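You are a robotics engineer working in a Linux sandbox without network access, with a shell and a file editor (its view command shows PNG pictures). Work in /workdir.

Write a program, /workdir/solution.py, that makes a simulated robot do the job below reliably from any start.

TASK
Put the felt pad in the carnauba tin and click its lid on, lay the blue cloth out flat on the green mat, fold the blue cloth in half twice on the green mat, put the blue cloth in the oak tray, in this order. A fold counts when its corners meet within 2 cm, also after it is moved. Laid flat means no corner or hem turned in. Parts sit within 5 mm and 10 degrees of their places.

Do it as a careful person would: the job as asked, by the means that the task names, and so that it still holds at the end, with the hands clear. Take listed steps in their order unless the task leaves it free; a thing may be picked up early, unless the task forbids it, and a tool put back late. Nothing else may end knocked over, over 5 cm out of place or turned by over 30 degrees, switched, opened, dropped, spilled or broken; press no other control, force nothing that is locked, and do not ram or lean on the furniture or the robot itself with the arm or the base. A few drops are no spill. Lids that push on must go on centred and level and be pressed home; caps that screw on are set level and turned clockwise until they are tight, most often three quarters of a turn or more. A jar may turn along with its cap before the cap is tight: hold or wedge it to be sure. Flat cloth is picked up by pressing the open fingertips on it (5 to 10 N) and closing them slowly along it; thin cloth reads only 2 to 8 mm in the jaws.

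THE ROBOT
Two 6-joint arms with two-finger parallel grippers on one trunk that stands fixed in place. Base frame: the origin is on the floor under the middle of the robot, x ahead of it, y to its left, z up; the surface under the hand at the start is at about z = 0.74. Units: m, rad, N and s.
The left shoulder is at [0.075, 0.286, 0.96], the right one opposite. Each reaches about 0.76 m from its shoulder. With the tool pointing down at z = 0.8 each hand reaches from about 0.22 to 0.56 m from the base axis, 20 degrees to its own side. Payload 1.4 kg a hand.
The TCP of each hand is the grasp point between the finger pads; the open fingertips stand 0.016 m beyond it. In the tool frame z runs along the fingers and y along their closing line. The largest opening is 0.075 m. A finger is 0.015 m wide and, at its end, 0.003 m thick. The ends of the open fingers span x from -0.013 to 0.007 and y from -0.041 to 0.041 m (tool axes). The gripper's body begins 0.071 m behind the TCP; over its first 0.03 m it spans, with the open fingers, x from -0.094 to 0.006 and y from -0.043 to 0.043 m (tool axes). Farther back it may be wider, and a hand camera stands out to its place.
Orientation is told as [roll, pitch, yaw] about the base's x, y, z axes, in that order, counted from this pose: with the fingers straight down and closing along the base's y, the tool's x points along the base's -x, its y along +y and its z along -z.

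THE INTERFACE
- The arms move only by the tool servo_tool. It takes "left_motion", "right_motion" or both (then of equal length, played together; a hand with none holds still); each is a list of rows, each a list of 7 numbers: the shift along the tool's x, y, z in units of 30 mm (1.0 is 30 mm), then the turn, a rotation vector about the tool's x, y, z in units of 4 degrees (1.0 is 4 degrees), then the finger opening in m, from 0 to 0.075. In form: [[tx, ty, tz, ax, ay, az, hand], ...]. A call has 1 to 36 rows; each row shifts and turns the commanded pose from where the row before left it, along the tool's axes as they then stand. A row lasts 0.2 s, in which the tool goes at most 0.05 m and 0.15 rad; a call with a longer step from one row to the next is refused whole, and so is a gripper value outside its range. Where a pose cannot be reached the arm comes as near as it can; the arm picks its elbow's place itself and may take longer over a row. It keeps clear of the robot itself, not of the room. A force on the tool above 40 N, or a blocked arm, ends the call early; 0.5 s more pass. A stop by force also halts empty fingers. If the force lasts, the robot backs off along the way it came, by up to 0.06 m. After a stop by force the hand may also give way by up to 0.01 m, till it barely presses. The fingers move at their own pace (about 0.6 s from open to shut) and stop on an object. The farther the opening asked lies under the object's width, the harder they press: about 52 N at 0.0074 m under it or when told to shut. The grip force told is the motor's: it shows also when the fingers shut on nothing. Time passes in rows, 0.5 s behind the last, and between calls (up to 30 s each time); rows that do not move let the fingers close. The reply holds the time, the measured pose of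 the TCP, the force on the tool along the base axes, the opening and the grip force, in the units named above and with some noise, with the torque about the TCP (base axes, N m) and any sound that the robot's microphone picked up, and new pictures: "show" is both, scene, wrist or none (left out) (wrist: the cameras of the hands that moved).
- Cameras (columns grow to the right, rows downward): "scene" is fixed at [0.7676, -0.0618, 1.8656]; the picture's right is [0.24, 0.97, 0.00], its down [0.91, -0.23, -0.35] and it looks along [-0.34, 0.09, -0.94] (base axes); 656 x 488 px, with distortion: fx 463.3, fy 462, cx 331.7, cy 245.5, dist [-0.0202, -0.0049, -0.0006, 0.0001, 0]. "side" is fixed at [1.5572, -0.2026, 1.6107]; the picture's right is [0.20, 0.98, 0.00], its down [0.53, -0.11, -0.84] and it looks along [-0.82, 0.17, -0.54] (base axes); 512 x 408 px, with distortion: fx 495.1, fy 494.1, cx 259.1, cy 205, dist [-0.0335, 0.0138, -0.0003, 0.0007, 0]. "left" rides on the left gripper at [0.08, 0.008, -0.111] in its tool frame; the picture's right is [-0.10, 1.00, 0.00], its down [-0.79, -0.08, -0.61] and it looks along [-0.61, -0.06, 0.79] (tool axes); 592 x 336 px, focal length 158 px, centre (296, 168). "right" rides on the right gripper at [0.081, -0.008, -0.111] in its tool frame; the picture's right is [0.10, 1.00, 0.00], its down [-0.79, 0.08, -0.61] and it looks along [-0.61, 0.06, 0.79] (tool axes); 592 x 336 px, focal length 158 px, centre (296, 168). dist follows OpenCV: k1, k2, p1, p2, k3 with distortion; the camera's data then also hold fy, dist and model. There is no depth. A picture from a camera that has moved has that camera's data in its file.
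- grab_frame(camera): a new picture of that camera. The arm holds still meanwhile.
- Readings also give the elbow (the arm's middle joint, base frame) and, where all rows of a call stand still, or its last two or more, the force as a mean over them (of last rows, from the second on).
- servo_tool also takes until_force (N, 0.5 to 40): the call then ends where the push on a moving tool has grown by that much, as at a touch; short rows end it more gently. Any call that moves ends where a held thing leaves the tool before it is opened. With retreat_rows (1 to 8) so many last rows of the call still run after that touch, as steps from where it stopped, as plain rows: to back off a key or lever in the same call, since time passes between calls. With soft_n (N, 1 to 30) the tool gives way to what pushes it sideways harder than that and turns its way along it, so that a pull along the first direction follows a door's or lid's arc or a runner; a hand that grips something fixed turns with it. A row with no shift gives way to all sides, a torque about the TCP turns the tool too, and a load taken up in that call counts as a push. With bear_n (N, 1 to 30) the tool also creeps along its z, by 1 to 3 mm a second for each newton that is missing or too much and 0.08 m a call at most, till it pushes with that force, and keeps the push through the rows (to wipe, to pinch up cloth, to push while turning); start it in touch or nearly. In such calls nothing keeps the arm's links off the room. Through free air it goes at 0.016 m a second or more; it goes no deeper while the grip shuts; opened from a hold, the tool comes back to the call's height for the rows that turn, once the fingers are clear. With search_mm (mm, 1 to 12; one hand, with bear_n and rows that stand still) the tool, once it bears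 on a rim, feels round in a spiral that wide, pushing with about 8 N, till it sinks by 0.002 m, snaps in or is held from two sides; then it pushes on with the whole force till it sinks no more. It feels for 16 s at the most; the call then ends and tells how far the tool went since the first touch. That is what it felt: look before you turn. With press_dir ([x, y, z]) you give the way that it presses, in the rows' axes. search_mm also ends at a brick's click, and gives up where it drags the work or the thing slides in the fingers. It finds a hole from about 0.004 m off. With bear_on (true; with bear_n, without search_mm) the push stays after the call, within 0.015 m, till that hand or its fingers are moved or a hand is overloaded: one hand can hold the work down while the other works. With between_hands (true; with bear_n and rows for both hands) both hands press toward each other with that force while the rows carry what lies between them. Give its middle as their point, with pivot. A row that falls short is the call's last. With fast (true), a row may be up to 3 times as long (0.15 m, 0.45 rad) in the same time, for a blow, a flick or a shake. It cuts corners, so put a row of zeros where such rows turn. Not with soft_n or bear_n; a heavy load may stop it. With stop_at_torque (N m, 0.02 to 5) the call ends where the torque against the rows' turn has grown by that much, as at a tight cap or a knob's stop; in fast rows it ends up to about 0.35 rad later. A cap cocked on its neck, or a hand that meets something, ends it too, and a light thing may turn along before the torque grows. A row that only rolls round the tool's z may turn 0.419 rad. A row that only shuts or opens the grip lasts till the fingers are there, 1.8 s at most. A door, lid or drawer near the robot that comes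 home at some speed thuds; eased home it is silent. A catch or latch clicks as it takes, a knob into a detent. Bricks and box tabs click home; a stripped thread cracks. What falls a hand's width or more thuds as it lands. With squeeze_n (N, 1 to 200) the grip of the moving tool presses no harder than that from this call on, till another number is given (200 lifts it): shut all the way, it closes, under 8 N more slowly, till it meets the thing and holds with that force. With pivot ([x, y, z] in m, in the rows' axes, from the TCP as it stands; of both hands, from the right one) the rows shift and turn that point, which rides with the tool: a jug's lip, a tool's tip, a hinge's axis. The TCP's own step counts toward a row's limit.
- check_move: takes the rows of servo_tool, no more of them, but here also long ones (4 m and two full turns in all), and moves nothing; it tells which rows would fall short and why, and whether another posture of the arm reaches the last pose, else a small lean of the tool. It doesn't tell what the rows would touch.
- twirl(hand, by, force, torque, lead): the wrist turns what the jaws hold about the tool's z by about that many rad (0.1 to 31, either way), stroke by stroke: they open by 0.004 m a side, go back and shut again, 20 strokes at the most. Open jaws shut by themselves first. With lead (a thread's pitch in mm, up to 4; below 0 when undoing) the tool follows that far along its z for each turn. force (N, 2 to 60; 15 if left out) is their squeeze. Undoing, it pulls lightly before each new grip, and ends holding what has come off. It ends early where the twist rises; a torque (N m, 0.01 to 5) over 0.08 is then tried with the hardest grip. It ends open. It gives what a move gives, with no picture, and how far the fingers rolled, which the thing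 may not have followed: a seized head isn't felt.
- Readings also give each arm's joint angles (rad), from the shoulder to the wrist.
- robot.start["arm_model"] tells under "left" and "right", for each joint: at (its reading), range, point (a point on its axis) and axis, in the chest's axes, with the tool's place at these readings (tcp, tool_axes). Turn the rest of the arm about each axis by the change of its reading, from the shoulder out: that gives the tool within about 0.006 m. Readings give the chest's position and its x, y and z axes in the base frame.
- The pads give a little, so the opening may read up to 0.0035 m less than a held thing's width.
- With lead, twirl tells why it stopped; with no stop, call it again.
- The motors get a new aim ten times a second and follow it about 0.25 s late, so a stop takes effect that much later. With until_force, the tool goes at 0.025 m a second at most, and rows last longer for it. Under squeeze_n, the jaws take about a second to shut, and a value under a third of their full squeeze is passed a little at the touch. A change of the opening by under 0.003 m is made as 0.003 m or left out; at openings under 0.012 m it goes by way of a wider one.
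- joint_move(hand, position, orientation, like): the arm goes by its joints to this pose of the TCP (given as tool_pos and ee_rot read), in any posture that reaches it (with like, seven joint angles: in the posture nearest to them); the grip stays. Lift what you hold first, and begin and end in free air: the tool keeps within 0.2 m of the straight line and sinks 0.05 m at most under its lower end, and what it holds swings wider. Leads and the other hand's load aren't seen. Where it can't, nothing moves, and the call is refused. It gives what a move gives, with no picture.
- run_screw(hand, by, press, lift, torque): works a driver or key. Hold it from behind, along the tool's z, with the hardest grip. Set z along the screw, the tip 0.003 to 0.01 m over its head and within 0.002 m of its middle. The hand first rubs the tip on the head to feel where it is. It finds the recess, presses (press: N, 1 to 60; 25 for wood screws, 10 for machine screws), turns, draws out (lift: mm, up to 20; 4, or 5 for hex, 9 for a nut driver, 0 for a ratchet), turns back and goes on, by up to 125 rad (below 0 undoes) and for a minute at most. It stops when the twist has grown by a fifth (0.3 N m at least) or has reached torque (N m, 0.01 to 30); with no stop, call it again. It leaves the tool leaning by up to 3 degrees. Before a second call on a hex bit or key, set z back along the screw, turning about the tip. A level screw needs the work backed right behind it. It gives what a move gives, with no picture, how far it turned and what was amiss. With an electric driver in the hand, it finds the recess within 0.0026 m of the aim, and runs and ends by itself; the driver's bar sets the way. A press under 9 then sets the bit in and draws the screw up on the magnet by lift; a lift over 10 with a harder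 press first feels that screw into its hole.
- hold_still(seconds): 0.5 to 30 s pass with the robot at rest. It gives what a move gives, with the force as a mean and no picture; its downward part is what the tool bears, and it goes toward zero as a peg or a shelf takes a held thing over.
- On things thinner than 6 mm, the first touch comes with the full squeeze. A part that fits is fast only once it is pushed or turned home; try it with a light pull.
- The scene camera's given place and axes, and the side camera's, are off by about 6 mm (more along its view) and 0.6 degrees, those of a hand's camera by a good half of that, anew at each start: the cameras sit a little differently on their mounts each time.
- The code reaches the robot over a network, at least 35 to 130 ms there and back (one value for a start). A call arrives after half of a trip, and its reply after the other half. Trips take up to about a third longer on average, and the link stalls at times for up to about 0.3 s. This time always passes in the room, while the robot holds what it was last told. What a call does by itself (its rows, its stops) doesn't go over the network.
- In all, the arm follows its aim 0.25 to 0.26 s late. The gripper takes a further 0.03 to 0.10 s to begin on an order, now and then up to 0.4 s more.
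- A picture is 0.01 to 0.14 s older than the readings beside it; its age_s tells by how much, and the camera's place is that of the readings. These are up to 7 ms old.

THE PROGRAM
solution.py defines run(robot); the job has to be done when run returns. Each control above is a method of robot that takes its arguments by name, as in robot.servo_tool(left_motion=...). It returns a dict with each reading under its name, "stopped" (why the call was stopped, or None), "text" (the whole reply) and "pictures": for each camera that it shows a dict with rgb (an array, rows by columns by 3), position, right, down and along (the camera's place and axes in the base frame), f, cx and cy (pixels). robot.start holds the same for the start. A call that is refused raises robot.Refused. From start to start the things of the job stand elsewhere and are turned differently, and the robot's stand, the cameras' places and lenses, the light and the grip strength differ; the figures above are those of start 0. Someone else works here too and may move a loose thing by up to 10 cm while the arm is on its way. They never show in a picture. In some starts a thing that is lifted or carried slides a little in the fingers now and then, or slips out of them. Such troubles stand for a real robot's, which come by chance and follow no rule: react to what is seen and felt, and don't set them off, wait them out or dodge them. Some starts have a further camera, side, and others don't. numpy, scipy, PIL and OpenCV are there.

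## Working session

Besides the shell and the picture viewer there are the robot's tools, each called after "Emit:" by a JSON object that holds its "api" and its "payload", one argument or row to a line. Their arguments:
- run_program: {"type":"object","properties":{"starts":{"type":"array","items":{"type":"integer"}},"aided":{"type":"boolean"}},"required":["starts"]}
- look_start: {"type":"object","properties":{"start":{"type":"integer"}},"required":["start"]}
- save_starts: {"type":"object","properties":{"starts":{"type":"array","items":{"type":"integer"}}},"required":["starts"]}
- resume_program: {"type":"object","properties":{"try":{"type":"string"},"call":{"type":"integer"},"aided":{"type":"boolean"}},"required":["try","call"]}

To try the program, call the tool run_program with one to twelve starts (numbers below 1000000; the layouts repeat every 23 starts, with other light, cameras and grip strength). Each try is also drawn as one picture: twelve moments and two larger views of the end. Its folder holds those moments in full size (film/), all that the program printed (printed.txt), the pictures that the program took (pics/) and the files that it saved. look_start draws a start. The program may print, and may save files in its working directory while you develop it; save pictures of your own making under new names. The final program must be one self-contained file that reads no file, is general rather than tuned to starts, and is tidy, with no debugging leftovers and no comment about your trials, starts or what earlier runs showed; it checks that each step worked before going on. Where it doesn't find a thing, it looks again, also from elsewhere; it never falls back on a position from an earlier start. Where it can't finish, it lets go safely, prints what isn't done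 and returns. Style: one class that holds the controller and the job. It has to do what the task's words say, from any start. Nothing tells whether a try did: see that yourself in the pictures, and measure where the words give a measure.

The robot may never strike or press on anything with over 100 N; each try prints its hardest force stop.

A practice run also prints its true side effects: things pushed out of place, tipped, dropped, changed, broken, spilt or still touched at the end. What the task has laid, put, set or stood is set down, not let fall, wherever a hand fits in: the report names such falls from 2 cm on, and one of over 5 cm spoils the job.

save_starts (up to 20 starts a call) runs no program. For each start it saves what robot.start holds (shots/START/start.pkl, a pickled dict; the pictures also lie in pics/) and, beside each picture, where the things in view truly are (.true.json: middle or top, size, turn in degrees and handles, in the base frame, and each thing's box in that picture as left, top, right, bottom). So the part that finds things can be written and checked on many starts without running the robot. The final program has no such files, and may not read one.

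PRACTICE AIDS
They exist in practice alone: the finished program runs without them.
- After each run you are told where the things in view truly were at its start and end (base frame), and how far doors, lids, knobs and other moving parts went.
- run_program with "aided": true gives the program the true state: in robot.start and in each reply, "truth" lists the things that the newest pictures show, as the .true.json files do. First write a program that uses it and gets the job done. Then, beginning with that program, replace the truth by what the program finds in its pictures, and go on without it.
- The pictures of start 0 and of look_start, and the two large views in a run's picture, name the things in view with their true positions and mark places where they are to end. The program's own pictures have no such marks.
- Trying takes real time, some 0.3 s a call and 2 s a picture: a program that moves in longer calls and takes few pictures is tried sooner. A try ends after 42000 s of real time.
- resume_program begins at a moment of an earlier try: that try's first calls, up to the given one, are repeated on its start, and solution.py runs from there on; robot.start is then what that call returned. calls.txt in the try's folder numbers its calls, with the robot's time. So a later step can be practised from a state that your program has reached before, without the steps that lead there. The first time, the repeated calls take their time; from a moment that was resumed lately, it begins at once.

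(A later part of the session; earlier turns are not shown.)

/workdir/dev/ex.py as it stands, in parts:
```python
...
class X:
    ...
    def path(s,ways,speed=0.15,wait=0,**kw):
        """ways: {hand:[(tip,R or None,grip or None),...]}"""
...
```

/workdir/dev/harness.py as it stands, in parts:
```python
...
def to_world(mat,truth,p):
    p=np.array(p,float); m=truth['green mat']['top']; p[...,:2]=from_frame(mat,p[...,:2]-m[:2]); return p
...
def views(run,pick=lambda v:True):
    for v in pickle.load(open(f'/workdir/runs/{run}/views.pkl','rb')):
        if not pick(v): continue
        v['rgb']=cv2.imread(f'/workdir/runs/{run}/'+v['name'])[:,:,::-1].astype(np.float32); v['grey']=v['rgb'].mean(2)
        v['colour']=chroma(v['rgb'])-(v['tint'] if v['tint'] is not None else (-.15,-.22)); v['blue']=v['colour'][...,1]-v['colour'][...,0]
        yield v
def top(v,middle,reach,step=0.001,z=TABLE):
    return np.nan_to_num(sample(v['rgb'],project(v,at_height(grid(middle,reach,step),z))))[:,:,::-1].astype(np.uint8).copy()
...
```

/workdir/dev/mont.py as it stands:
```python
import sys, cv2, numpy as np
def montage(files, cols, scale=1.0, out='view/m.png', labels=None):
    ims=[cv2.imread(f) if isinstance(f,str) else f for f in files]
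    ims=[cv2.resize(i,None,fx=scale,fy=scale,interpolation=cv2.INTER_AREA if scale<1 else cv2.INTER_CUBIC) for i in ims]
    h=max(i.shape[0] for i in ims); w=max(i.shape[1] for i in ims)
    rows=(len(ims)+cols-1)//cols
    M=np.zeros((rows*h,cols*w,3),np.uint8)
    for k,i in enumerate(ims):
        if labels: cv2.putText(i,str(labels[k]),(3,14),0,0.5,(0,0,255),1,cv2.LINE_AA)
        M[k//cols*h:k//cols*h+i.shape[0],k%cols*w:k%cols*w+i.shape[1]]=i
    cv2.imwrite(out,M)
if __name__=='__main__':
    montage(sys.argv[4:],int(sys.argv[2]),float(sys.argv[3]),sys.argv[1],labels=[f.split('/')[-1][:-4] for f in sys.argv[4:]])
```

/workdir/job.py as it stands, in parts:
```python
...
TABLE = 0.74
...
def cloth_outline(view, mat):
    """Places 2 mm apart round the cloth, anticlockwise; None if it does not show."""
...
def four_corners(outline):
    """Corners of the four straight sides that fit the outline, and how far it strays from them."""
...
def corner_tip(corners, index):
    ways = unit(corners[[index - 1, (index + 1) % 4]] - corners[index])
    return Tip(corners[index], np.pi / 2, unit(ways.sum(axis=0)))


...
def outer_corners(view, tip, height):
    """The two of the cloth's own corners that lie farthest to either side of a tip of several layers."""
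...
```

```bash
cd /workdir && sed -n 255,275p src/70_cloth.py && cat src/10_head.py src/42_cloth_vision.py
```

```text
                index = needs.argmax()
                if needs[index] < 0.008:
                    break
                pulled[index] += 1
                self.pull_hem(corners, HEMS[index], shifts[index])
            outline = self.see_cloth()
        return outline

    def flatten(self):
        """Lays the cloth out again and again, by the best corners that show, until it lies flat on the mat.

        A corner that stroking does not open is turned under: then the next lay turns the cloth over.
        """
        outline, spent, tries = self.see_cloth(), [], 0
        for attempt in range(40):
            turn_over = is_open(outline) and shortfalls(outline).max() > 0.012
            if is_open(outline):
                spent = [four_corners(outline)[0][shortfalls(outline).argmax()]]
            worth_laying = tries < 12 if spread_of(outline) > 0.6 else attempt and tries < 4
            plan = self.plan_lay(outline, spent, turn_over) if worth_laying else None
            if plan is None:
"""Packs a waxing kit away: pad into the tin, lid on, cloth laid flat, folded twice, into the tray.

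The mat's edges tie the scene camera and both arms into one frame, in which all places are told.
A pose is a 4 x 4 matrix with the tool's axes and the point between the fingertips.
"""
import re
from collections import namedtuple
from contextlib import suppress
from functools import partial
from itertools import permutations, product

import cv2
import numpy as np
from scipy import ndimage
from scipy.interpolate import interp1d
from scipy.optimize import least_squares
from scipy.spatial.transform import Rotation

# The things of the job (m).
TABLE = 0.74
MAT = 0.44
CLOTH = 0.325
TRAY_FLOOR, LEDGE_TOP, TRAY_TOP = TABLE + 0.008, TABLE + 0.018, TABLE + 0.032
TRAY_INNER, TRAY_WALL, TRAY_OUTER, TRAY_LEDGE = 0.104, 0.109, 0.114, 0.198  # from the middle of its well
RUN_UP = 0.31  # from the folded cloth to the middle of the well
Round = namedtuple("Round", "name radius height look bite squeeze", defaults=[None, None])
PAD = Round("felt pad", 0.0195, 0.019, "felt", bite=0.0065, squeeze=15)
TIN = Round("tin", 0.025, 0.032, "wax")  # as it stands out of the ledge
LID = Round("lid", 0.028, 0.013, "metal", bite=0.009, squeeze=200)
RIM = LEDGE_TOP + TIN.height
WAX = LEDGE_TOP + 0.0095  # what the pad lies on in the tin
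SEAT = LEDGE_TOP + 0.023  # the lower edge of the lid on the tin
WOOD, BLUE = -0.25, 0.28  # against the mat, wood is less blue than the first, the cloth more than the second

# The robot.
SIDE = {"left": 1, "right": -1}
OTHER = {"left": "right", "right": "left"}
OPEN, WIDE_PINCH, END_PINCH, PINCH = 0.075, 0.072, 0.05, 0.038
INSET, DEEP_INSET = 0.02, 0.03  # from a corner of the cloth to the pinch: for one layer, for four
FEELING = np.array([[0, 0], [-2, 2], [-2, -2], [3, 0], [0, 4], [0, -4]]) / 1000  # steps aside where a part jams
# Ways of laying hanging cloth down (distance still to go, height): shallow while its hem lands.
LAYING = (0.45, 0.32), (0.3, 0.268), (0.195, 0.19), (0.065, 0.045), (0.0, 0.007)
HALVING = (0.26, 0.152), (0.125, 0.103), (0.042, 0.04), (0.0, 0.012)
STOWING = (0.05, 0.06), (-0.013, 0.04), (-0.085, 0.014)  # from the middle of the well, height
HEMS = (0, 1), (2, 1), (2, 3), (3, 0)  # the corners for the left and the right hand at the right, far, left, near hem
ROW_TIME, ROW_SHIFT, ROW_TURN, MOST_ROWS = 0.2, 0.03, np.radians(4), 36
UPPER_ARM, FOREARM, WRIST, ELBOW_SET = 0.264, 0.2522, 0.074, 0.2405
TIP_BEYOND_TCP = 0.016
TIP_FROM_WRIST = np.array([0.0441, 0.0, 0.1664 + TIP_BEYOND_TCP])
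HAND_CAMERA = np.array([0.081, 0.0, -0.128])
OPEN_TIPS = np.array([[0.0058, -0.0395, 0.0], [0.0058, 0.0395, 0.0]])  # as the hand's camera sees them
JOINTS_LOW = np.array([-1.4, -1.2, 0.75, -1.45, 0.2, -1.95])
JOINTS_HIGH = np.array([1.4, 1.9, 2.9, 1.47, 2.95, 1.95])
JOINTS_SPARE = np.array([0.1, 0.1, 0.15, 0.06, 0.1, 0.1])
JOINT_STIFFNESS = np.array([80.0, 80.0, 80.0, 10.0, 10.0, 10.0])  # N m / rad
TILTS = sorted(0.04 * np.arange(-16, 43), key=abs)
FINGERS_DOWN = np.diag([-1.0, 1.0, -1.0])
UP = np.array([0.0, 0.0, 1.0])

# How an arm differs from its readings: joint offsets (6), sag (4), shift and turn of its
# mount (6), shift and turn of its camera (6). What is usual, and the spread about that.
USUAL_ERRORS = np.r_[0, 0.004, 0.009, 0, 0, 0, 0.001, 0, 0.0073, 0.002, 0, 0, 0, 0, -0.018, 0, np.zeros(6)]
ERROR_SPREAD = np.r_[0.006, 0.008, 0.008, 0.06, 0.02, 0.04, 0.0003, 0.0005, 0.001, 0.0015,
                     0.025, 0.02, 0.005, 0.003, 0.004, 0.01, 0.0025, 0.0025, 0.004, 0.006, 0.006, 0.006]

Square = namedtuple("Square", "corners tip apart neat")  # folded cloth, open corner, spread there, evenness of its top
Tip = namedtuple("Tip", "place angle inward yaw", defaults=[None])  # yaw: of the hand, if it matters


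# ---------------------------------------------------------------- the cloth in pictures

def cloth_outline(view, mat):
    """Places 2 mm apart round the cloth, anticlockwise; None if it does not show."""
    places = grid(mat[:2] + [0.0, 0.05], 0.6, 0.002)
    blue = (from_above(view, "blue", places, TABLE + 0.003) > BLUE) & (into_frame(mat, places)[..., 0] > -MAT / 2 - 0.05)
    mask = largest_patch(morph(morph(blue, cv2.MORPH_OPEN, 1), cv2.MORPH_CLOSE, 5))
    if mask.sum() < 1000:
        return None
    line = ndimage.gaussian_filter1d(outlines(mask)[0], 1.5, axis=0, mode="wrap")
    line = places[0, 0] + 0.002 * line[:, ::-1]
    along = np.cumsum(length(line - np.roll(line, 1, axis=0)))
    steps = np.arange(0, along[-1], 0.002)
    return np.stack([np.interp(steps, along, part, period=along[-1]) for part in line.T], axis=-1)


def spread_of(outline):
    """The share of the cloth's area that its outline covers."""
    return cv2.contourArea(outline.astype(np.float32)) / CLOTH ** 2


def tips_of(outline):
    """Where the outline juts out: place, inner angle and the way inward."""
    ahead = unit(np.roll(outline, -20, axis=0) - np.roll(outline, -4, axis=0))
    behind = unit(np.roll(outline, 20, axis=0) - np.roll(outline, 4, axis=0))
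    angles = (bearing(behind) - bearing(ahead)) % (2 * np.pi)
    chords = length(np.roll(outline, -14, axis=0) - np.roll(outline, 14, axis=0))
    sharpest = (chords == ndimage.minimum_filter1d(chords, 21, mode="wrap")) & (angles < 2.6)
    return [Tip(outline[index], angles[index], heading(bearing(ahead[index]) + angles[index] / 2))
            for index in np.flatnonzero(sharpest)]


def near_any(tip, places):
    return any(length(tip.place - place) < 0.06 for place in places)


def pairs_of(outline, spent):
    """Pairs of tips for the two hands, first those that are most like neighbouring corners.

    Tips at places that are spent count less. Each pair tells whether the cloth lies beyond it.
    """
    pairs = []
    for left, right in permutations(tips_of(outline), 2):
        hem, bulge = left.place - right.place, aside(left.place, right.place, outline)
        if abs(bearing(hem) - np.pi / 2) < 1.3 and 0.18 < length(hem) < 1.12 * CLOTH:
            flaws = (abs(length(hem) - CLOTH) + min(bulge.max(), -bulge.min()) + 0.01 * (bulge.mean() < 0)
                     + 0.04 * (abs(left.angle - np.pi / 2) + abs(right.angle - np.pi / 2))
                     + 0.02 * (near_any(left, spent) + near_any(right, spent)) ** 3)
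            pairs.append((flaws, {"left": left, "right": right}, bulge.mean() > 0))
    limit = 0.3 if spread_of(outline) > 0.6 else 0.19
    return [(tips, beyond) for flaws, tips, beyond in sorted(pairs, key=lambda pair: pair[0]) if flaws < limit]


def four_corners(outline):
    """Corners of the four straight sides that fit the outline, and how far it strays from them."""
    box = cv2.boxPoints(cv2.minAreaRect(outline.astype(np.float32) * 1000)) / 1000
    corners = box[np.argsort(bearing(box - box.mean(axis=0)))].astype(float)
    corners = np.roll(corners, -np.argmax([unit(second - first)[0] for first, second in sides_of(corners)]), axis=0)
    for _ in range(3):
        gaps = abs(np.array([aside(first, second, outline) for first, second in sides_of(corners)]))
        lines = []
        for side in range(4):
            points = outline[gaps.argmin(axis=0) == side].astype(np.float32) * 1000
            if len(points) < 10:
                return corners, CLOTH
            dx, dy, x, y = cv2.fitLine(points, cv2.DIST_L1, 0, 0.01, 0.01).ravel()
            lines.append([dy, -dx, (dx * y - dy * x) / 1000])
        crossings = np.cross(np.roll(lines, 1, axis=0), lines)
        if abs(crossings[:, 2]).min() < 0.5:
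            return corners, CLOTH
        corners = (crossings[:, :2] / crossings[:, 2:]).astype(float)
    return corners, max(gaps.min(axis=0).max(), 0.7 * length(outline[:, None] - corners).min(axis=0).max())


def corner_tip(corners, index):
    ways = unit(corners[[index - 1, (index + 1) % 4]] - corners[index])
    return Tip(corners[index], np.pi / 2, unit(ways.sum(axis=0)))


def side_middle(view, first, second):
    """The middle of a side of the cloth: at the woven stripe next to halfway, where one shows."""
    middle, along = (first + second) / 2, unit(second - first)
    steps, depths = np.arange(-0.024, 0.0241, 0.001), np.linspace(0.008, 0.03, 12)
    places = middle + steps[:, None, None] * along + depths[:, None] * heading(bearing(along) + np.pi / 2)
    light = sample(view["rgb"][..., 0], project(view, at_height(places, TABLE + 0.004))).mean(axis=1)
    light = ndimage.gaussian_filter1d(light, 2)
    return middle + steps[light.argmax()] * along * (light.max() > 1.15 * np.median(light))


def halving_line(view, corners):
    """A tip for each hand at the middles of the left and right sides, such that the hands face each other."""
    right, left = side_middle(view, *corners[:2]), side_middle(view, *corners[2:])
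    across = unit(right - left)
    return {"left": Tip(left, np.pi, across, bearing(across)), "right": Tip(right, np.pi, -across, bearing(-across))}


def outer_corners(view, tip, height):
    """The two of the cloth's own corners that lie farthest to either side of a tip of several layers."""
    places = grid(tip.place, 0.07, 0.001)
    mask = largest_patch(morph(from_above(view, "blue", places, height) > 0.7 * BLUE, cv2.MORPH_CLOSE, 3))
    if not mask.any():
        raise RuntimeError("the corner of the cloth was not found")
    ways = heading(bearing(-tip.inward) + np.array([-0.5, 0.5]))
    return places[mask][(places[mask] @ ways.T).argmax(axis=0)]


def between_corners(view, corners, hand):
    """The place halfway between the two corners on a hand's side, as its camera shows them."""
    tips = [corner_tip(corners, index) for index in ((2, 3) if hand == "left" else (0, 1))]
    return np.mean([outer_corners(view, tip, TABLE + 0.003) for tip in tips], axis=(0, 1))


def top_corner(view, corners, height):
    """How well the stripes on the folded cloth match a flat quarter of it, and where they put its own corner."""
    stripes = np.exp(-((abs(np.arange(-0.068, 0.069, 0.002)) - CLOTH / 12) / 0.003) ** 2).astype(np.float32)
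    fits = []
    for angle in bearing(corners[0] - corners[2]) - np.pi / 4 + np.linspace(-0.2, 0.2, 17):
        frame = np.r_[corners.mean(axis=0), angle]
        places = at_height(from_frame(frame, grid([0, 0], 0.094, 0.002)), height)
        light = np.nan_to_num(sample(view["rgb"][..., 0], project(view, places)))
        scores = cv2.matchTemplate(cv2.morphologyEx(light, cv2.MORPH_TOPHAT, disc(3)),
                                   np.maximum.outer(stripes, stripes), cv2.TM_CCOEFF_NORMED)
        shift = 0.002 * np.array(np.unravel_index(scores.argmax(), scores.shape)) - 0.026
        fits.append((scores.max(), from_frame(frame, shift + CLOTH / 4)))
    return max(fits, key=lambda fit: fit[0])


def shortfalls(outline):
    """How far the outline stays short of each of its four corners."""
    return length(outline[:, None] - four_corners(outline)[0]).min(axis=0)


def is_open(outline):
    """Whether all four sides of the cloth show, whatever its corners do."""
    return spread_of(outline) > 0.78 and abs(side_lengths(four_corners(outline)[0]) - CLOTH).max() < 0.05


def misshape(outline, size):
    """How far an outline is from a rectangle of this size along x and y."""
    corners, stray = four_corners(outline)
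    return max(stray, abs(side_lengths(corners) - np.tile(size, 2)).max() / 2)
```

```bash
cd /workdir && cat src/50_ctrl.py; grep -n "^def \|^class " src/20_geom.py src/30_vision.py src/40_tray_vision.py; grep -n "    def " src/60_tray.py
```

```text
# ---------------------------------------------------------------- controller and job

class Job:
    """Drives both arms and does the job. A step that cannot be finished raises RuntimeError."""

    def __init__(self, robot):
        self.robot = robot
        self.clicked = False
        self.note(robot.start)
        self.aim = dict(self.read)
        self.grips = {}
        self.mount = {}
        self.opening = {hand: OPEN for hand in SIDE}
        self.errors = {hand: USUAL_ERRORS.copy() for hand in SIDE}
        self.scene_error = np.zeros(6)
        self.tint = {}
        self.gripper = {}
        self.scene = self.mat = self.spot = self.tray = self.home = self.entry = self.tin = self.square = None

    # ------------------------------------------------------------ moving

    def note(self, reply):
        self.reading, self.read = reply, {}
        self.clicked |= any(sound in str(reply.get("heard")) for sound in ("snap", "click"))
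        for hand in SIDE:
            axes = Rotation.from_euler("xyz", reply[hand + "_ee_rot"]).as_matrix() @ FINGERS_DOWN
            self.read[hand] = pose_of(reply[hand + "_tool_pos"] + TIP_BEYOND_TCP * axes[:, 2], axes)

    def corrected(self, hand, read):
        return true_pose(hand, arm_joints(hand, read), self.errors[hand])

    def as_read(self, hand, pose):
        """What the arm reads when the hand is truly at this pose."""
        read = pose
        for _ in range(3):
            joints = arm_joints(hand, read)
            read = arm_pose(hand, joints) @ np.linalg.inv(true_pose(hand, joints, self.errors[hand])) @ pose
        return read

    def pose(self, hand):
        return self.corrected(hand, self.read[hand])

    def aimed(self, hand):
        return self.corrected(hand, self.aim[hand])

    def tip(self, hand):
        return self.pose(hand)[:3, 3]

    def width(self, hand):
        return self.reading[hand + "_gripper_width"]

    def squeeze(self, hand):
        return self.reading[hand + "_grasp_force"]

    def can_reach(self, hand, pose):
        return has_room(pose) and reaches(hand, self.as_read(hand, pose))

    def reaching(self, hand, point, lean=0.1, yaw=None):
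        """A pose with level fingertips that leans as near to the given angle as the arm allows, or None."""
        yaw = outward(hand, point) if yaw is None else yaw
        poses = (leaning(point, yaw, lean + more) for more in TILTS)
        return next((pose for pose in poses if self.can_reach(hand, pose)), None)

    def nearest_to(self, hand, pose):
        """The pose in reach that comes nearest to this one: tilted if need be, else drawn in."""
        inward = at_height(unit([0.4, 0.3 * SIDE[hand]] - pose[:2, 3]), 0.1)
        for back, tilt in product(np.arange(0, 0.3, 0.01), TILTS):
            near = tilted(shifted(pose, back * inward), outward(hand, pose[:3, 3]), tilt)
            roll = SIDE[hand] * arm_joints(hand, near)[5]
            near = near @ nudge([0, 0, 0, 0, 0, roll - np.clip(roll, -1.8, 1.8)])
            if reaches(hand, near) and self.can_reach(hand, near):
                return near
        raise RuntimeError("a place lies out of reach")

    def play(self, tracks, **options):
        """Sends each hand's list of (pose as read, opening); tells whether it ran to its end.

        A call also ends where cloth merely shifts in the fingers: then the rest is played.
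        """
        while all(tracks.values()):
            motions = {hand + "_motion": [] for hand in tracks}
            for hand, track in tracks.items():
                for pose, opening in track[:MOST_ROWS]:
                    motions[hand + "_motion"].append(row_between(self.aim[hand], pose, opening))
                    self.aim[hand], self.opening[hand] = pose, opening
            self.note(self.robot.servo_tool(**motions, **options))
            shift = re.search(r"row (\d+).*left the tool", self.reading["stopped"] or "")
            tracks = {hand: track[int(shift[1]) - 1 if shift else MOST_ROWS:] for hand, track in tracks.items()}
            if self.reading["stopped"] or "out of reach" in self.reading["text"]:
                for hand in SIDE:
                    self.aim_here(hand)
                if not shift:
                    return False
                count = max(rows_between(self.aim[hand], track[0][0], 0.15) for hand, track in tracks.items())
                tracks = {hand: [(blend(self.aim[hand], track[0][0], row / count), track[0][1])
                                 for row in range(1, count)] + track for hand, track in tracks.items()}
        return True

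    def aim_here(self, hand):
        """Makes the hand's present pose its aim, which is unknown after a call that ended early."""
        self.aim[hand] = self.read[hand]
        with suppress(self.robot.Refused):
            self.note(self.robot.joint_move(hand=hand, position=self.reading[hand + "_tool_pos"],
                                            orientation=self.reading[hand + "_ee_rot"],
                                            like=self.reading[hand + "_joint angles"]))

    def move(self, ways, speed=0.22, opening=None, rows=1, rest=0, calm=False, **options):
        """Moves hands together, each straight through its list of poses (None: stay).

        The fingers go to the opening over the first stretch; a stretch has at least so many rows.
        """
        tracks = {hand: [] for hand in ways}
        now = {hand: (self.aim[hand], self.opening[hand]) for hand in ways}
        for stretch in zip(*ways.values()):
            goals = {hand: now[hand][0] if pose is None else within_limits(hand, self.as_read(hand, pose))
                     for hand, pose in zip(ways, stretch)}
            count = max(rows, *(rows_between(now[hand][0], goal, speed) for hand, goal in goals.items()))
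            for hand, goal in goals.items():
                pose, gap = now[hand]
                change = 0 if opening is None else opening - gap
                tracks[hand] += [(blend(pose, goal, row / count), gap + change * row / count)
                                 for row in range(1, count + 1)]
                now[hand] = tracks[hand][-1]
        if calm:
            tracks = {hand: calmed([(self.aim[hand], self.opening[hand])] + track) for hand, track in tracks.items()}
        return self.play({hand: track + track[-1:] * rest for hand, track in tracks.items()}, **options)

    def go(self, hand, *poses, **options):
        return self.move({hand: poses}, **options)

    def settle(self, goals, within=0.0015, tries=3):
        """Works off what friction leaves between free hands and goals near them."""
        for _ in range(tries):
            misses = {hand: goal[:3, 3] - self.tip(hand) for hand, goal in goals.items()}
            misses = {hand: miss for hand, miss in misses.items() if within < length(miss) < 0.03}
            if not misses:
                return
            self.play({hand: [(shifted(self.aim[hand], 0.85 * miss), self.opening[hand])] * 2
                       for hand, miss in misses.items()})

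    def travel(self, goals, height=TABLE + 0.11, **options):
        """Takes hands to their goals, crossing the bench at no less than this height."""
        ways = {}
        for hand, goal in goals.items():
            start = self.aimed(hand)
            joints = np.linspace(arm_joints(hand, start), arm_joints(hand, goal), 4)
            way = [start] + [arm_pose(hand, between) for between in joints[1:-1]] + [goal]
            ways[hand] = [shifted(pose, UP * max(0, height - pose[2, 3])) for pose in way] + [goal]
        return self.move(ways, **options)

    def park(self, *hands):
        """Opens the hands and swings them out to the sides, clear of the scene camera's view."""
        goals = {hand: self.reaching(hand, [0.18, 0.55 * SIDE[hand], 0.98]) for hand in hands or SIDE}
        goals = {hand: goal for hand, goal in goals.items() if length(goal[:3, 3] - self.tip(hand)) > 0.03}
        if goals and not self.travel(goals, opening=OPEN):
            for hand, goal in 2 * list(goals.items()):
                self.go(hand, shifted(self.pose(hand), 0.08 * unit(self.tip(hand) - self.tip(OTHER[hand])) * [1, 1, 0]))
                self.travel({hand: goal}, opening=OPEN)

    # ------------------------------------------------------------ looking

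    def look(self, camera):
        picture = self.robot.grab_frame(camera=camera)["pictures"][camera]
        rgb = np.asarray(picture["rgb"], np.float32)
        dist = picture.get("dist")
        view = {"rgb": rgb, "grey": rgb.mean(axis=2), "pose": camera_pose(picture),
                "focal": np.array([picture["f"], picture.get("fy") or picture["f"]]),
                "centre": np.array([picture["cx"], picture["cy"]]),
                "dist": np.zeros(5) if dist is None else np.array(dist, float),
                "blind": self.gripper.get(camera, np.zeros(rgb.shape[:2], bool))}
        if camera in SIDE:
            mount = self.mount.setdefault(camera, np.linalg.inv(self.read[camera]) @ view["pose"])
            self.read[camera] = view["pose"] @ np.linalg.inv(mount)  # a hand may creep on after a call
            view["joints"] = arm_joints(camera, self.read[camera])
            view["pose"] = self.pose(camera) @ mount @ nudge(self.errors[camera][16:])
        else:
            view["pose"] = view["pose"] @ nudge(self.scene_error)
        if self.tint.get(camera) is None:
            self.tint[camera] = mat_tint(view, self.mat)
        tint = self.tint[camera]
        view["colour"] = chroma(rgb) - ((-0.15, -0.22) if tint is None else tint)
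        view["blue"] = view["colour"][..., 1] - view["colour"][..., 0]
        return view

    def calibrate(self):
        """Finds the mat, then fits the scene camera and both arms to its edges."""
        for hand in SIDE:
            self.look(hand)
        self.park()
        for _ in range(3):
            self.tint.clear()
            view = self.look("scene")
            self.mat = find_mat(view)
            if self.mat is not None:
                break
        else:
            raise RuntimeError("the green mat was not found")
        self.fit_scene_camera(view)
        views = {hand: [] for hand in SIDE}
        for ahead, aside, height, twist, lean in ((-0.08, 0.32, 0.15, -0.7, 0.0), (0.1, 0.22, 0.16, -0.3, 0.3),
                                                  (0.0, 0.15, 0.2, 0.8, 0.2), (-0.1, 0.15, 0.16, 0.2, -0.1),
                                                  (-0.1, 0.2, 0.13, -0.1, 0.6)):
            goals = {}
            for hand, side in SIDE.items():
                point = at_height(from_frame(self.mat, [ahead, aside * side]), TABLE + height)
                goals[hand] = self.nearest_to(hand, leaning(point, outward(hand, point) + twist * side, lean))
            self.travel(goals, rest=1)
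            for hand in SIDE:
                views[hand].append(self.look(hand))
        for hand in SIDE:
            self.fit_arm(hand, views[hand])

    def fit_scene_camera(self, view):
        rays = sight_lines(view, mat_edge(view))
        spread = np.array([0.006, 0.006, 0.012, 0.01, 0.01, 0.01])

        def misfit(error):
            pixels = off_mat_edge(view["pose"] @ nudge(error * spread), rays, self.mat) * view["focal"][0]
            return np.r_[2 * pixels, error]

        self.scene_error = spread * least_squares(misfit, np.zeros(6), loss="soft_l1").x

    def fit_arm(self, hand, views):
        mount = self.mount[hand]
        self.gripper[hand], tips = gripper_shape(views, project({**views[0], "pose": mount}, OPEN_TIPS))
        sightings = [(view["joints"], sight_lines(view, mat_edge(view))) for view in views]

        def misfit(scaled, tolerance):
            errors = USUAL_ERRORS + ERROR_SPREAD * scaled
            camera = mount @ nudge(errors[16:])
            pixels = views[0]["focal"][0] * np.concatenate(
                [off_mat_edge(true_pose(hand, joints, errors) @ camera, rays, self.mat)
                 for joints, rays in sightings])
            off_tips = project({**views[0], "pose": camera}, OPEN_TIPS) - tips
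            return np.r_[scaled, 3 * off_tips.ravel(), 0.6 * tolerance * np.arctan(pixels / tolerance)]

        scaled = np.zeros(len(USUAL_ERRORS))
        for tolerance in (15, 4, 1.5):
            fit = least_squares(misfit, scaled, args=(tolerance,), ftol=1e-3, max_nfev=15)
            scaled = fit.x
        self.errors[hand] = USUAL_ERRORS + ERROR_SPREAD * scaled
        return np.median(abs(fit.fun[len(scaled):])) / 0.6

src/20_geom.py:3:def turn(axis, angle):
src/20_geom.py:12:def pose_of(point, axes):
src/20_geom.py:18:def nudge(values):
src/20_geom.py:23:def placed(pose, point):
src/20_geom.py:27:def shifted(pose, shift):
src/20_geom.py:31:def raised(poses, height):
src/20_geom.py:35:def yaw_of(pose):
src/20_geom.py:41:def carried(pose, points):
src/20_geom.py:45:def turn_between(first, second):
src/20_geom.py:49:def blend(first, second, part):
src/20_geom.py:54:def at_height(points, height):
src/20_geom.py:59:def length(vectors):
src/20_geom.py:63:def unit(vectors):
src/20_geom.py:67:def heading(angle):
src/20_geom.py:71:def bearing(vector):
src/20_geom.py:75:def wrapped(angle, period=2 * np.pi):
src/20_geom.py:79:def from_frame(frame, points):
src/20_geom.py:84:def into_frame(frame, points):
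src/20_geom.py:88:def rectangle(frame, size):
src/20_geom.py:93:def line_between(poses):
src/20_geom.py:99:def sides_of(corners):
src/20_geom.py:103:def side_lengths(corners):
src/20_geom.py:107:def aside(first, second, points):
src/20_geom.py:114:def shoulder(hand):
src/20_geom.py:118:def arm_pose(hand, joints):
src/20_geom.py:129:def arm_joints(hand, pose):
src/20_geom.py:147:def reaches(hand, pose):
src/20_geom.py:152:def within_limits(hand, pose):
src/20_geom.py:158:def has_room(pose):
src/20_geom.py:165:def true_pose(hand, joints, errors):
src/20_geom.py:176:def pushing(hand, pose, force):
src/20_geom.py:183:def pressed(poses, force):
src/20_geom.py:187:def row_between(first, second, opening):
src/20_geom.py:194:def rows_between(first, second, speed):
src/20_geom.py:199:def calmed(track):
src/20_geom.py:206:def outward(hand, point):
src/20_geom.py:210:def leaning(point, yaw, lean):
src/20_geom.py:215:def turned(pose, angle):
src/20_geom.py:219:def tilted(pose, toward, angle):
src/30_vision.py:3:def camera_pose(picture):
src/30_vision.py:8:def distorted(view, flat):
src/30_vision.py:17:def project(view, points):
src/30_vision.py:23:def sight_lines(view, pixels):
src/30_vision.py:32:def on_plane(view, pixels, height):
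src/30_vision.py:38:def sample(image, pixels):
src/30_vision.py:44:def grid(middle, reach, step):
src/30_vision.py:50:def pixel_grid(view):
src/30_vision.py:54:def chroma(rgb):
src/30_vision.py:60:def disc(radius):
src/30_vision.py:64:def morph(mask, operation, radius):
src/30_vision.py:68:def largest_patch(mask):
src/30_vision.py:73:def outlines(mask):
src/30_vision.py:78:def over_bench(view):
src/30_vision.py:83:def mat_tint(view, mat):
src/30_vision.py:95:def mat_edge(view):
src/30_vision.py:115:def off_mat_edge(pose, rays, mat):
src/30_vision.py:123:def find_mat(view):
src/30_vision.py:139:def gripper_shape(views, expected):
src/40_tray_vision.py:3:def from_above(view, name, places, height):
src/40_tray_vision.py:11:def matched(image, pattern):
src/40_tray_vision.py:15:def edge_votes(view, places, height, patterns):
src/40_tray_vision.py:25:def beyond_tray(tray, places):
src/40_tray_vision.py:31:def level_at(tray, place):
src/40_tray_vision.py:38:def by_wall(tray, place):
src/40_tray_vision.py:43:def find_tray(view, mat):
src/40_tray_vision.py:75:def find_round(view, thing, near, reach, level, *looks):
src/40_tray_vision.py:92:def look_of(view, middle, height):
2:    def views_of(self, place, height):
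13:    def see_tray(self, near):
21:    def wall_grip(self, goal):
38:    def slide_tray(self, goal):
56:    def plan_bench(self):
72:    def spy(self, view, thing, near, reach):
82:    def seek(self, thing):
90:    def views_of_tin(self):
98:    def seek_tin(self):
110:    def grip_round(self, top, opening):
112:        def cramped(twist):
125:    def fetch(self, thing):
149:    def holds(self, thing):
152:    def bring(self, thing, seated):
165:    def release_pad(self, seated):
181:    def pad_is_seated(self):
184:    def stroke_rim(self, angle):
191:    def put_pad_in_tin(self):
205:    def seat_lid(self, seated):
209:        def held(out, up, tilt=0.0):
219:    def press_home(self):
227:    def put_lid_on(self):
```

```bash
cd /workdir && ls runs/171_start21/v | tail -30; grep -n "OFF" runs/171_start21/log.txt; cat dev/show.sh; cat dev/gv.py
```

```text
144_scene_see_cloth.png
150_scene_see_cloth.png
158_scene_see_cloth.png
160_scene_see_cloth.png
167_scene_see_cloth.png
168_scene_see_cloth.png
177_scene_see_cloth.png
186_scene_see_cloth.png
188_scene_see_cloth.png
195_scene_see_cloth.png
203_scene_see_cloth.png
209_scene_see_cloth.png
216_scene_see_cloth.png
221_left_pinch_middles.png
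222_right_pinch_middles.png
232_left_pinch_middles.png
233_right_pinch_middles.png
240_right_pinch_middles.png
251_right_pinch_middles.png
1:OFF S11(../20u.)
6:OFF RP11(../20u.)
7:OFF [-19,1,-9,-23]
14:OFF FP10(../20u.)
15:OFF [-17,2,-11,-21]
16:OFF L!P10(../20u.)
17:OFF [-17,2,-11,-21]
23:OFF NP7(../18u.)
24:OFF [-9,-5,-5,-7]
33:OFF S11
42:OFF S11
43:OFF R!P11
49:OFF NP11
56:OFF FP8
61:OFF RP8
67:OFF NP5
68:OFF NL #216 t359 z[9,1,2,2] 0.95
82:OFF mid l1 r1
89:OFF mid r-15
100:OFF mid r-15
101:OFF the corner of the cloth was not found
awk -v a=$2 -v b=$3 '/^#/{n=substr($1,2)+0; if(n>=a&&n<=b) print}' /workdir/runs/$1/log.txt | sed 's/  */ /g;s/0\././g;s/ sweep//;s/stopped in row/STOP/;s/; the commanded.*//'
# rows of wrist crops + scene close-ups: gv.py regex cols size runs...
import sys; sys.path.insert(0,'/workdir/dev')
from harness import *
from mont import montage
def close(v,S,reach=None):
    c=to_world(v['mat'],v['truth'],v['truth']['blue cloth']['own_corners']) if 'blue cloth' in v['truth'] else []; o=cloth_outline(v,v['mat'])
    if o is None: o=rectangle(v['mat'],.6)
    m=(o.min(0)+o.max(0))/2; r=reach or np.ptp(o,axis=0).max()/2+.02
    im=top(v,m,r,2*r/(S-1))[:S,:S].copy()
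    for p in c: cv2.circle(im,tuple(int(x) for x in ((p[:2]-m+r)/(2*r)*S)[::-1]),2,(0,0,255),-1)
    return im
def cell(v,S): return close(v,S) if v['camera']=='scene' else cv2.resize(v['rgb'][60:220,216:376,::-1].astype(np.uint8),(S,S),interpolation=cv2.INTER_CUBIC)
if __name__=='__main__':
    S=int(sys.argv[3]); L=[(cell(v,S),f"{r[:3]}/{r.split('start')[1]}:{v['n']}") for r in sys.argv[4:] for v in views(r,lambda v:re.fullmatch(sys.argv[1],v['tag']))]
    montage([x[0] for x in L],int(sys.argv[2]),1,labels=[x[1] for x in L])
```

```bash
cd /workdir && sed -n 238,262p src/70_cloth.py; sh dev/show.sh 171_start21 144 260 | cut -c1-170; cat > dev/t.py <<'E'
import sys; sys.path.insert(0,'/workdir/dev')
from harness import *
from mont import montage
V=list(views('171_start21',lambda v:v['n']>=216))
o=cloth_outline(V[0],V[0]['mat']); c=four_corners(o)[0]; m=c.mean(0)
L=[]
for v in V[1:]:
    im=top(v,m,.24,.0015)
    T=to_world(v['mat'],v['truth'],v['truth']['blue cloth']['own_corners'])
    for p in T: cv2.circle(im,tuple(int(x) for x in ((p[:2]-m+.24)/.0015)[::-1]),2,(0,0,255),-1)
    h=v['camera']
    try:
      for i in ((2,3) if h=='left' else (0,1)):
        for p in outer_corners(v,corner_tip(c,i),TABLE+.003): cv2.circle(im,tuple(int(x) for x in ((p[:2]-m+.24)/.0015)[::-1]),2,(0,255,255),-1)
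    except Exception as e: print(e)
    L.append(im)
montage(L,3,1,labels=[str(v['n']) for v in V[1:]])
E
python dev/t.py
```

```text
    def dress(self, outline):
        """Opens the spread cloth's blunt corners, then draws its hems straight and to their places; gives its outline."""
        stroked, pulled = np.ones(4), np.zeros(4)
        while is_open(outline):
            corners, short = four_corners(outline)[0], shortfalls(outline)
            if short.max() > 0.01:
                index = short.argmax()
                if short[index] > stroked[index] - 0.004:
                    break
                stroked[index] = short[index]
                self.open_corner(outline, index)
            else:
                normals = heading(np.pi / 2 * np.arange(-1, 3))[:, None]
                misses = (rectangle(np.r_[self.spot, 0], CLOTH) - corners)[np.array(HEMS)]
                shifts = np.maximum((misses * normals).sum(axis=2, keepdims=True), 0) * normals
                needs = CLOTH - side_lengths(corners) + 0.2 * length(shifts).max(axis=1) - 0.008 * pulled ** 2
                index = needs.argmax()
                if needs[index] < 0.008:
                    break
                pulled[index] += 1
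                self.pull_hem(corners, HEMS[index], shifts[index])
            outline = self.see_cloth()
        return outline

#146 t220+5.8 pull_hem l[ .343 -.092 .853] F[-2 2 -1] w.0 g44 r[ .58 -.142 .853] F[1 0 0] w.0 g42 left hand out of reach, approached as far as the arm can: row 22 (row 22
#147 t221+.8 aim_here l[ .343 -.093 .853] F[0 0 0] w.0 g44 
#148 t222+.8 aim_here r[ .58 -.142 .852] F[1 1 0] w.0 g42 
#149 t227+5.6 park l[.18 .55 .976] F[0 0 0] w75.0 g0 r[ .183 -.55 .979] F[ 1 -3 0] w74.7 g0 
#152 t233+5.4 pull_hem l[.608 .145 .77 ] F[-4 2 1] w.0 g38 r[ .589 -.128 .772] F[-1 0 0] w.0 g40 
#153 t234+1.2 settle r[ .587 -.129 .765] F[0 0 1] w.0 g40 
#154 t235+1.3 l[.607 .144 .742] F[ 2 -1 7] w.0 g37 r[ .586 -.129 .744] F[2 1 4] w.0 g40 
#155 t238+2.2 l[.608 .156 .741] F[ 0 -4 4] w.0 g37 r[ .587 -.137 .744] F[0 4 6] w.0 g40 
#156 t239+1.2 l[.603 .156 .772] F[ 0 0 -1] w.0 g38 r[ .583 -.135 .778] F[-4 -2 0] w.0 g40 
#157 t243+4.6 park l[.182 .551 .979] F[0 0 0] w75.0 g0 r[ .182 -.551 .978] F[ 0 2 -1] w75.0 g0 
#162 t248+5.1 pull_hem l[.345 .139 .769] F[-1 2 0] w.0 g36 r[ .332 -.113 .769] F[-2 0 2] w.0 g39 
#163 t250+1.4 l[.343 .14 .743] F[0 0 6] w.0 g36 r[ .331 -.114 .744] F[ 0 -1 7] w.0 g38 
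#164 t252+2.2 l[.344 .154 .743] F[ 0 -3 8] w.0 g36 r[ .331 -.128 .744] F[1 2 7] w.0 g39 
#165 t253+.9 l[.343 .154 .78 ] F[-1 1 -1] w.0 g36 r[ .329 -.127 .78 ] F[ 1 1 -2] w.0 g39 
#166 t257+4.2 park l[.179 .549 .978] F[0 1 2] w74.7 g0 r[ .181 -.549 .979] F[ 0 1 -1] w75.0 g0 
#169 t262+5.0 open_corner l[.371 .105 .784] F[0 0 1] w74.7 g0 r[ .6 -.136 .784] F[-4 -2 1] w75.0 g0 
#170 t264+1.5 stroke l[.37 .106 .782] F[0 0 0] w71.8 g0 
#171 t265+1.6 stroke l[.371 .105 .741] F[-1 2 10] w71.8 g0 
#172 t268+3.0 stroke r[ .594 -.13 .777] F[0 0 0] w38.0 g0 
#173 t271+2.4 stroke r[ .627 -.161 .759] F[-3 2 4] w38.0 g0 
#174 t274+3.2 stroke r[ .599 -.138 .776] F[-2 -2 0] w38.0 g0 
#175 t275+1.1 stroke l[.368 .108 .775] F[0 1 0] w71.8 g0 
#176 t280+4.6 park l[.18 .55 .979] F[0 0 0] w74.7 g0 r[ .182 -.551 .978] F[0 0 0] w74.9 g0 
#178 t284+4.8 open_corner l[.315 .161 .783] F[0 0 1] w74.7 g0 r[ .569 -.094 .784] F[-1 -1 1] w74.9 g0 
#179 t285+1.0 stroke r[ .569 -.094 .784] F[1 0 0] w71.9 g0 
#180 t287+1.6 stroke r[ .566 -.095 .744] F[ 1 1 12] w71.9 g0 
#181 t290+3.4 stroke l[.326 .145 .77 ] F[-3 2 1] w37.8 g0 
#182 t293+2.3 stroke l[.297 .177 .754] F[ 4 -4 5] w37.8 g0 
#183 t296+3.6 stroke l[.311 .161 .779] F[ 1 -1 0] w37.8 g0 
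#184 t298+1.5 stroke r[ .566 -.097 .774] F[ 4 2 -1] w71.9 g0 
#185 t302+4.6 park l[.18 .549 .979] F[-1 -1 0] w74.9 g0 r[ .181 -.553 .978] F[ 2 -2 0] w74.9 g0 
#190 t307+5.1 pull_hem l[.331 .141 .769] F[ 0 -1 1] w.0 g40 r[ .351 -.11 .769] F[-1 0 0] w.0 g39 
#191 t309+1.4 l[.329 .142 .744] F[0 1 6] w.0 g41 r[ .35 -.11 .743] F[-1 -1 6] w.0 g38 
#192 t311+2.2 l[.327 .156 .743] F[ 1 -3 9] w.0 g41 r[ .35 -.126 .744] F[1 4 7] w.0 g39 
#193 t312+1.1 l[.325 .157 .781] F[1 0 0] w.0 g41 r[ .349 -.125 .781] F[ 1 1 -1] w.0 g39 
#194 t316+4.2 park l[.18 .55 .978] F[ 0 -1 0] w74.7 g0 r[ .182 -.551 .978] F[ 0 1 -1] w75.0 g0 
#197 t322+5.6 pull_hem l[.582 .122 .77 ] F[ 1 -1 0] w.0 g43 r[ .603 -.13 .77 ] F[0 0 0] w.0 g43 
#198 t323+.9 settle l[.584 .124 .765] F[-2 1 0] w.0 g43 r[ .602 -.128 .765] F[-1 0 1] w.0 g44 
#199 t324+1.4 l[.582 .123 .742] F[ 3 -2 6] w.0 g43 r[ .604 -.132 .744] F[ 1 0 11] w.0 g43 
#200 t326+2.2 l[.594 .141 .741] F[-2 -2 6] w.0 g43 r[ .606 -.146 .743] F[-4 3 6] w.0 g43 
#201 t327+1.0 l[.59 .139 .772] F[ 4 -1 0] w.0 g43 r[ .6 -.144 .767] F[-1 0 0] w.0 g43 
#202 t332+4.6 park l[.181 .553 .98 ] F[0 0 1] w75.0 g0 r[ .182 -.553 .978] F[0 0 1] w75.0 g0 
#205 t338+6.1 pull_hem l[ .347 -.096 .853] F[-1 3 0] w.0 g36 r[ .602 -.145 .852] F[3 0 1] w.0 g39 left hand out of reach, approached as far as the arm can: row 22 (row 22
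#206 t339+.8 aim_here l[ .347 -.097 .853] F[-1 1 0] w.0 g36 
#207 t340+.8 aim_here r[ .602 -.146 .852] F[-2 -1 0] w.0 g39 
#208 t345+5.6 park l[.18 .551 .979] F[-1 1 0] w75.0 g0 r[ .182 -.55 .979] F[0 1 1] w75.0 g0 
#211 t350+5.0 pull_hem l[.33 .14 .769] F[0 0 0] w.0 g39 r[ .343 -.117 .769] F[0 0 1] w.0 g43 
#212 t352+1.4 l[.328 .141 .743] F[ 0 -1 6] w.0 g39 r[ .343 -.118 .744] F[1 0 8] w.0 g43 
#213 t354+2.2 l[.327 .153 .743] F[-1 -4 8] w.0 g39 r[ .343 -.129 .744] F[1 5 8] w.0 g43 
#214 t355+1.0 l[.325 .152 .781] F[ 0 0 -1] w.0 g40 r[ .341 -.13 .78 ] F[ 0 0 -1] w.0 g43 
#215 t359+4.1 park l[.18 .55 .979] F[ 0 -1 -1] w74.7 g0 r[ .18 -.55 .979] F[ 1 2 -1] w75.0 g0 
#217 t364+5.4 hover l[.466 .15 .794] F[0 0 1] w71.8 g0 r[ .472 -.133 .793] F[ 0 -1 1] w72.0 g0 
#218 t365+.8 l[.464 .151 .761] F[0 0 1] w71.8 g0 r[ .473 -.134 .76 ] F[-2 0 1] w72.0 g0 
#219 t366+1.0 settle l[.464 .149 .758] F[0 0 0] w71.8 g0 r[ .472 -.133 .758] F[1 0 0] w72.0 g0 
#220 t367+.9 settle r[ .471 -.132 .756] F[ 0 -1 1] w72.0 g0 
#223 t368+1.0 l[.461 .151 .755] F[2 0 0] w71.8 g0 r[ .472 -.133 .759] F[-1 0 1] w72.0 g0 
#224 t369+1.0 settle l[.461 .151 .756] F[ 0 0 -1] w71.8 g0 r[ .472 -.133 .758] F[-1 0 0] w72.0 g0 
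#225 t370+.9 settle l[.464 .147 .759] F[-1 1 -1] w71.8 g0 r[ .472 -.132 .756] F[0 0 0] w72.0 g0 
#226 t372+1.6 l[.461 .15 .74 ] F[-2 0 10] w71.8 g0 r[ .472 -.134 .742] F[ 1 1 10] w72.0 g0 
#227 t375+3.0 l[.46 .149 .74 ] F[-2 0 9] w11.4 g0 r[ .473 -.133 .742] F[ 1 -1 10] w8.3 g3 
#228 t376+1.6 l[.461 .15 .741] F[ 0 0 11] w4.8 g0 r[ .473 -.134 .742] F[ 1 0 10] w4.9 g0 
#229 t378+1.4 l[.461 .149 .74 ] F[ 0 -1 9] w2.9 g11 r[ .473 -.134 .743] F[ 2 1 10] w2.9 g11 
#230 t378+.7 l[.461 .15 .743] F[0 0 1] w2.9 g11 r[ .474 -.134 .744] F[3 2 1] w2.9 g12 
#231 t379+1.0 l[.46 .151 .755] F[0 0 0] w2.9 g12 r[ .47 -.134 .755] F[ 0 0 -1] w2.9 g11 
#234 t381+1.4 r[ .479 -.132 .76 ] F[-1 0 0] w72.3 g0 
#235 t382+1.0 settle r[ .48 -.133 .757] F[-1 0 0] w72.3 g0 
#236 t383+1.4 r[ .479 -.131 .742] F[ 1 0 11] w72.3 g0 
#237 t387+4.3 r[ .478 -.133 .742] F[ 0 0 12] w11.2 g29 
#238 t389+1.3 r[ .48 -.132 .745] F[-1 -1 0] w11.2 g23 
#239 t390+1.0 r[ .479 -.134 .755] F[ 3 1 -1] w11.2 g24 
#241 t391+1.3 r[ .474 -.135 .756] F[ 2 1 -1] w71.9 g0 
#242 t392+1.0 settle r[ .473 -.133 .756] F[0 0 0] w71.9 g0 
#243 t393+1.4 r[ .475 -.134 .742] F[2 0 9] w71.9 g0 
#244 t398+4.2 r[ .474 -.134 .742] F[ 0 0 12] w6.9 g37 
#245 t399+1.5 r[ .474 -.133 .744] F[0 0 0] w5.3 g27 STOP 1 (right hand): the held thing left the tool
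#246 t400+1.3 aim_here l[.46 .151 .755] F[ 0 -1 0] w2.9 g12 
#247 t402+1.3 aim_here r[ .475 -.134 .744] F[2 0 1] w9.1 g0 
#248 t403+1.3 r[ .475 -.133 .744] F[-2 -1 0] w9.1 g0 
#249 t404+1.3 r[ .475 -.132 .744] F[0 0 1] w6.0 g8 
#250 t405+.9 r[ .471 -.133 .755] F[ 0 0 -1] w6.0 g8 
the corner of the cloth was not found
```

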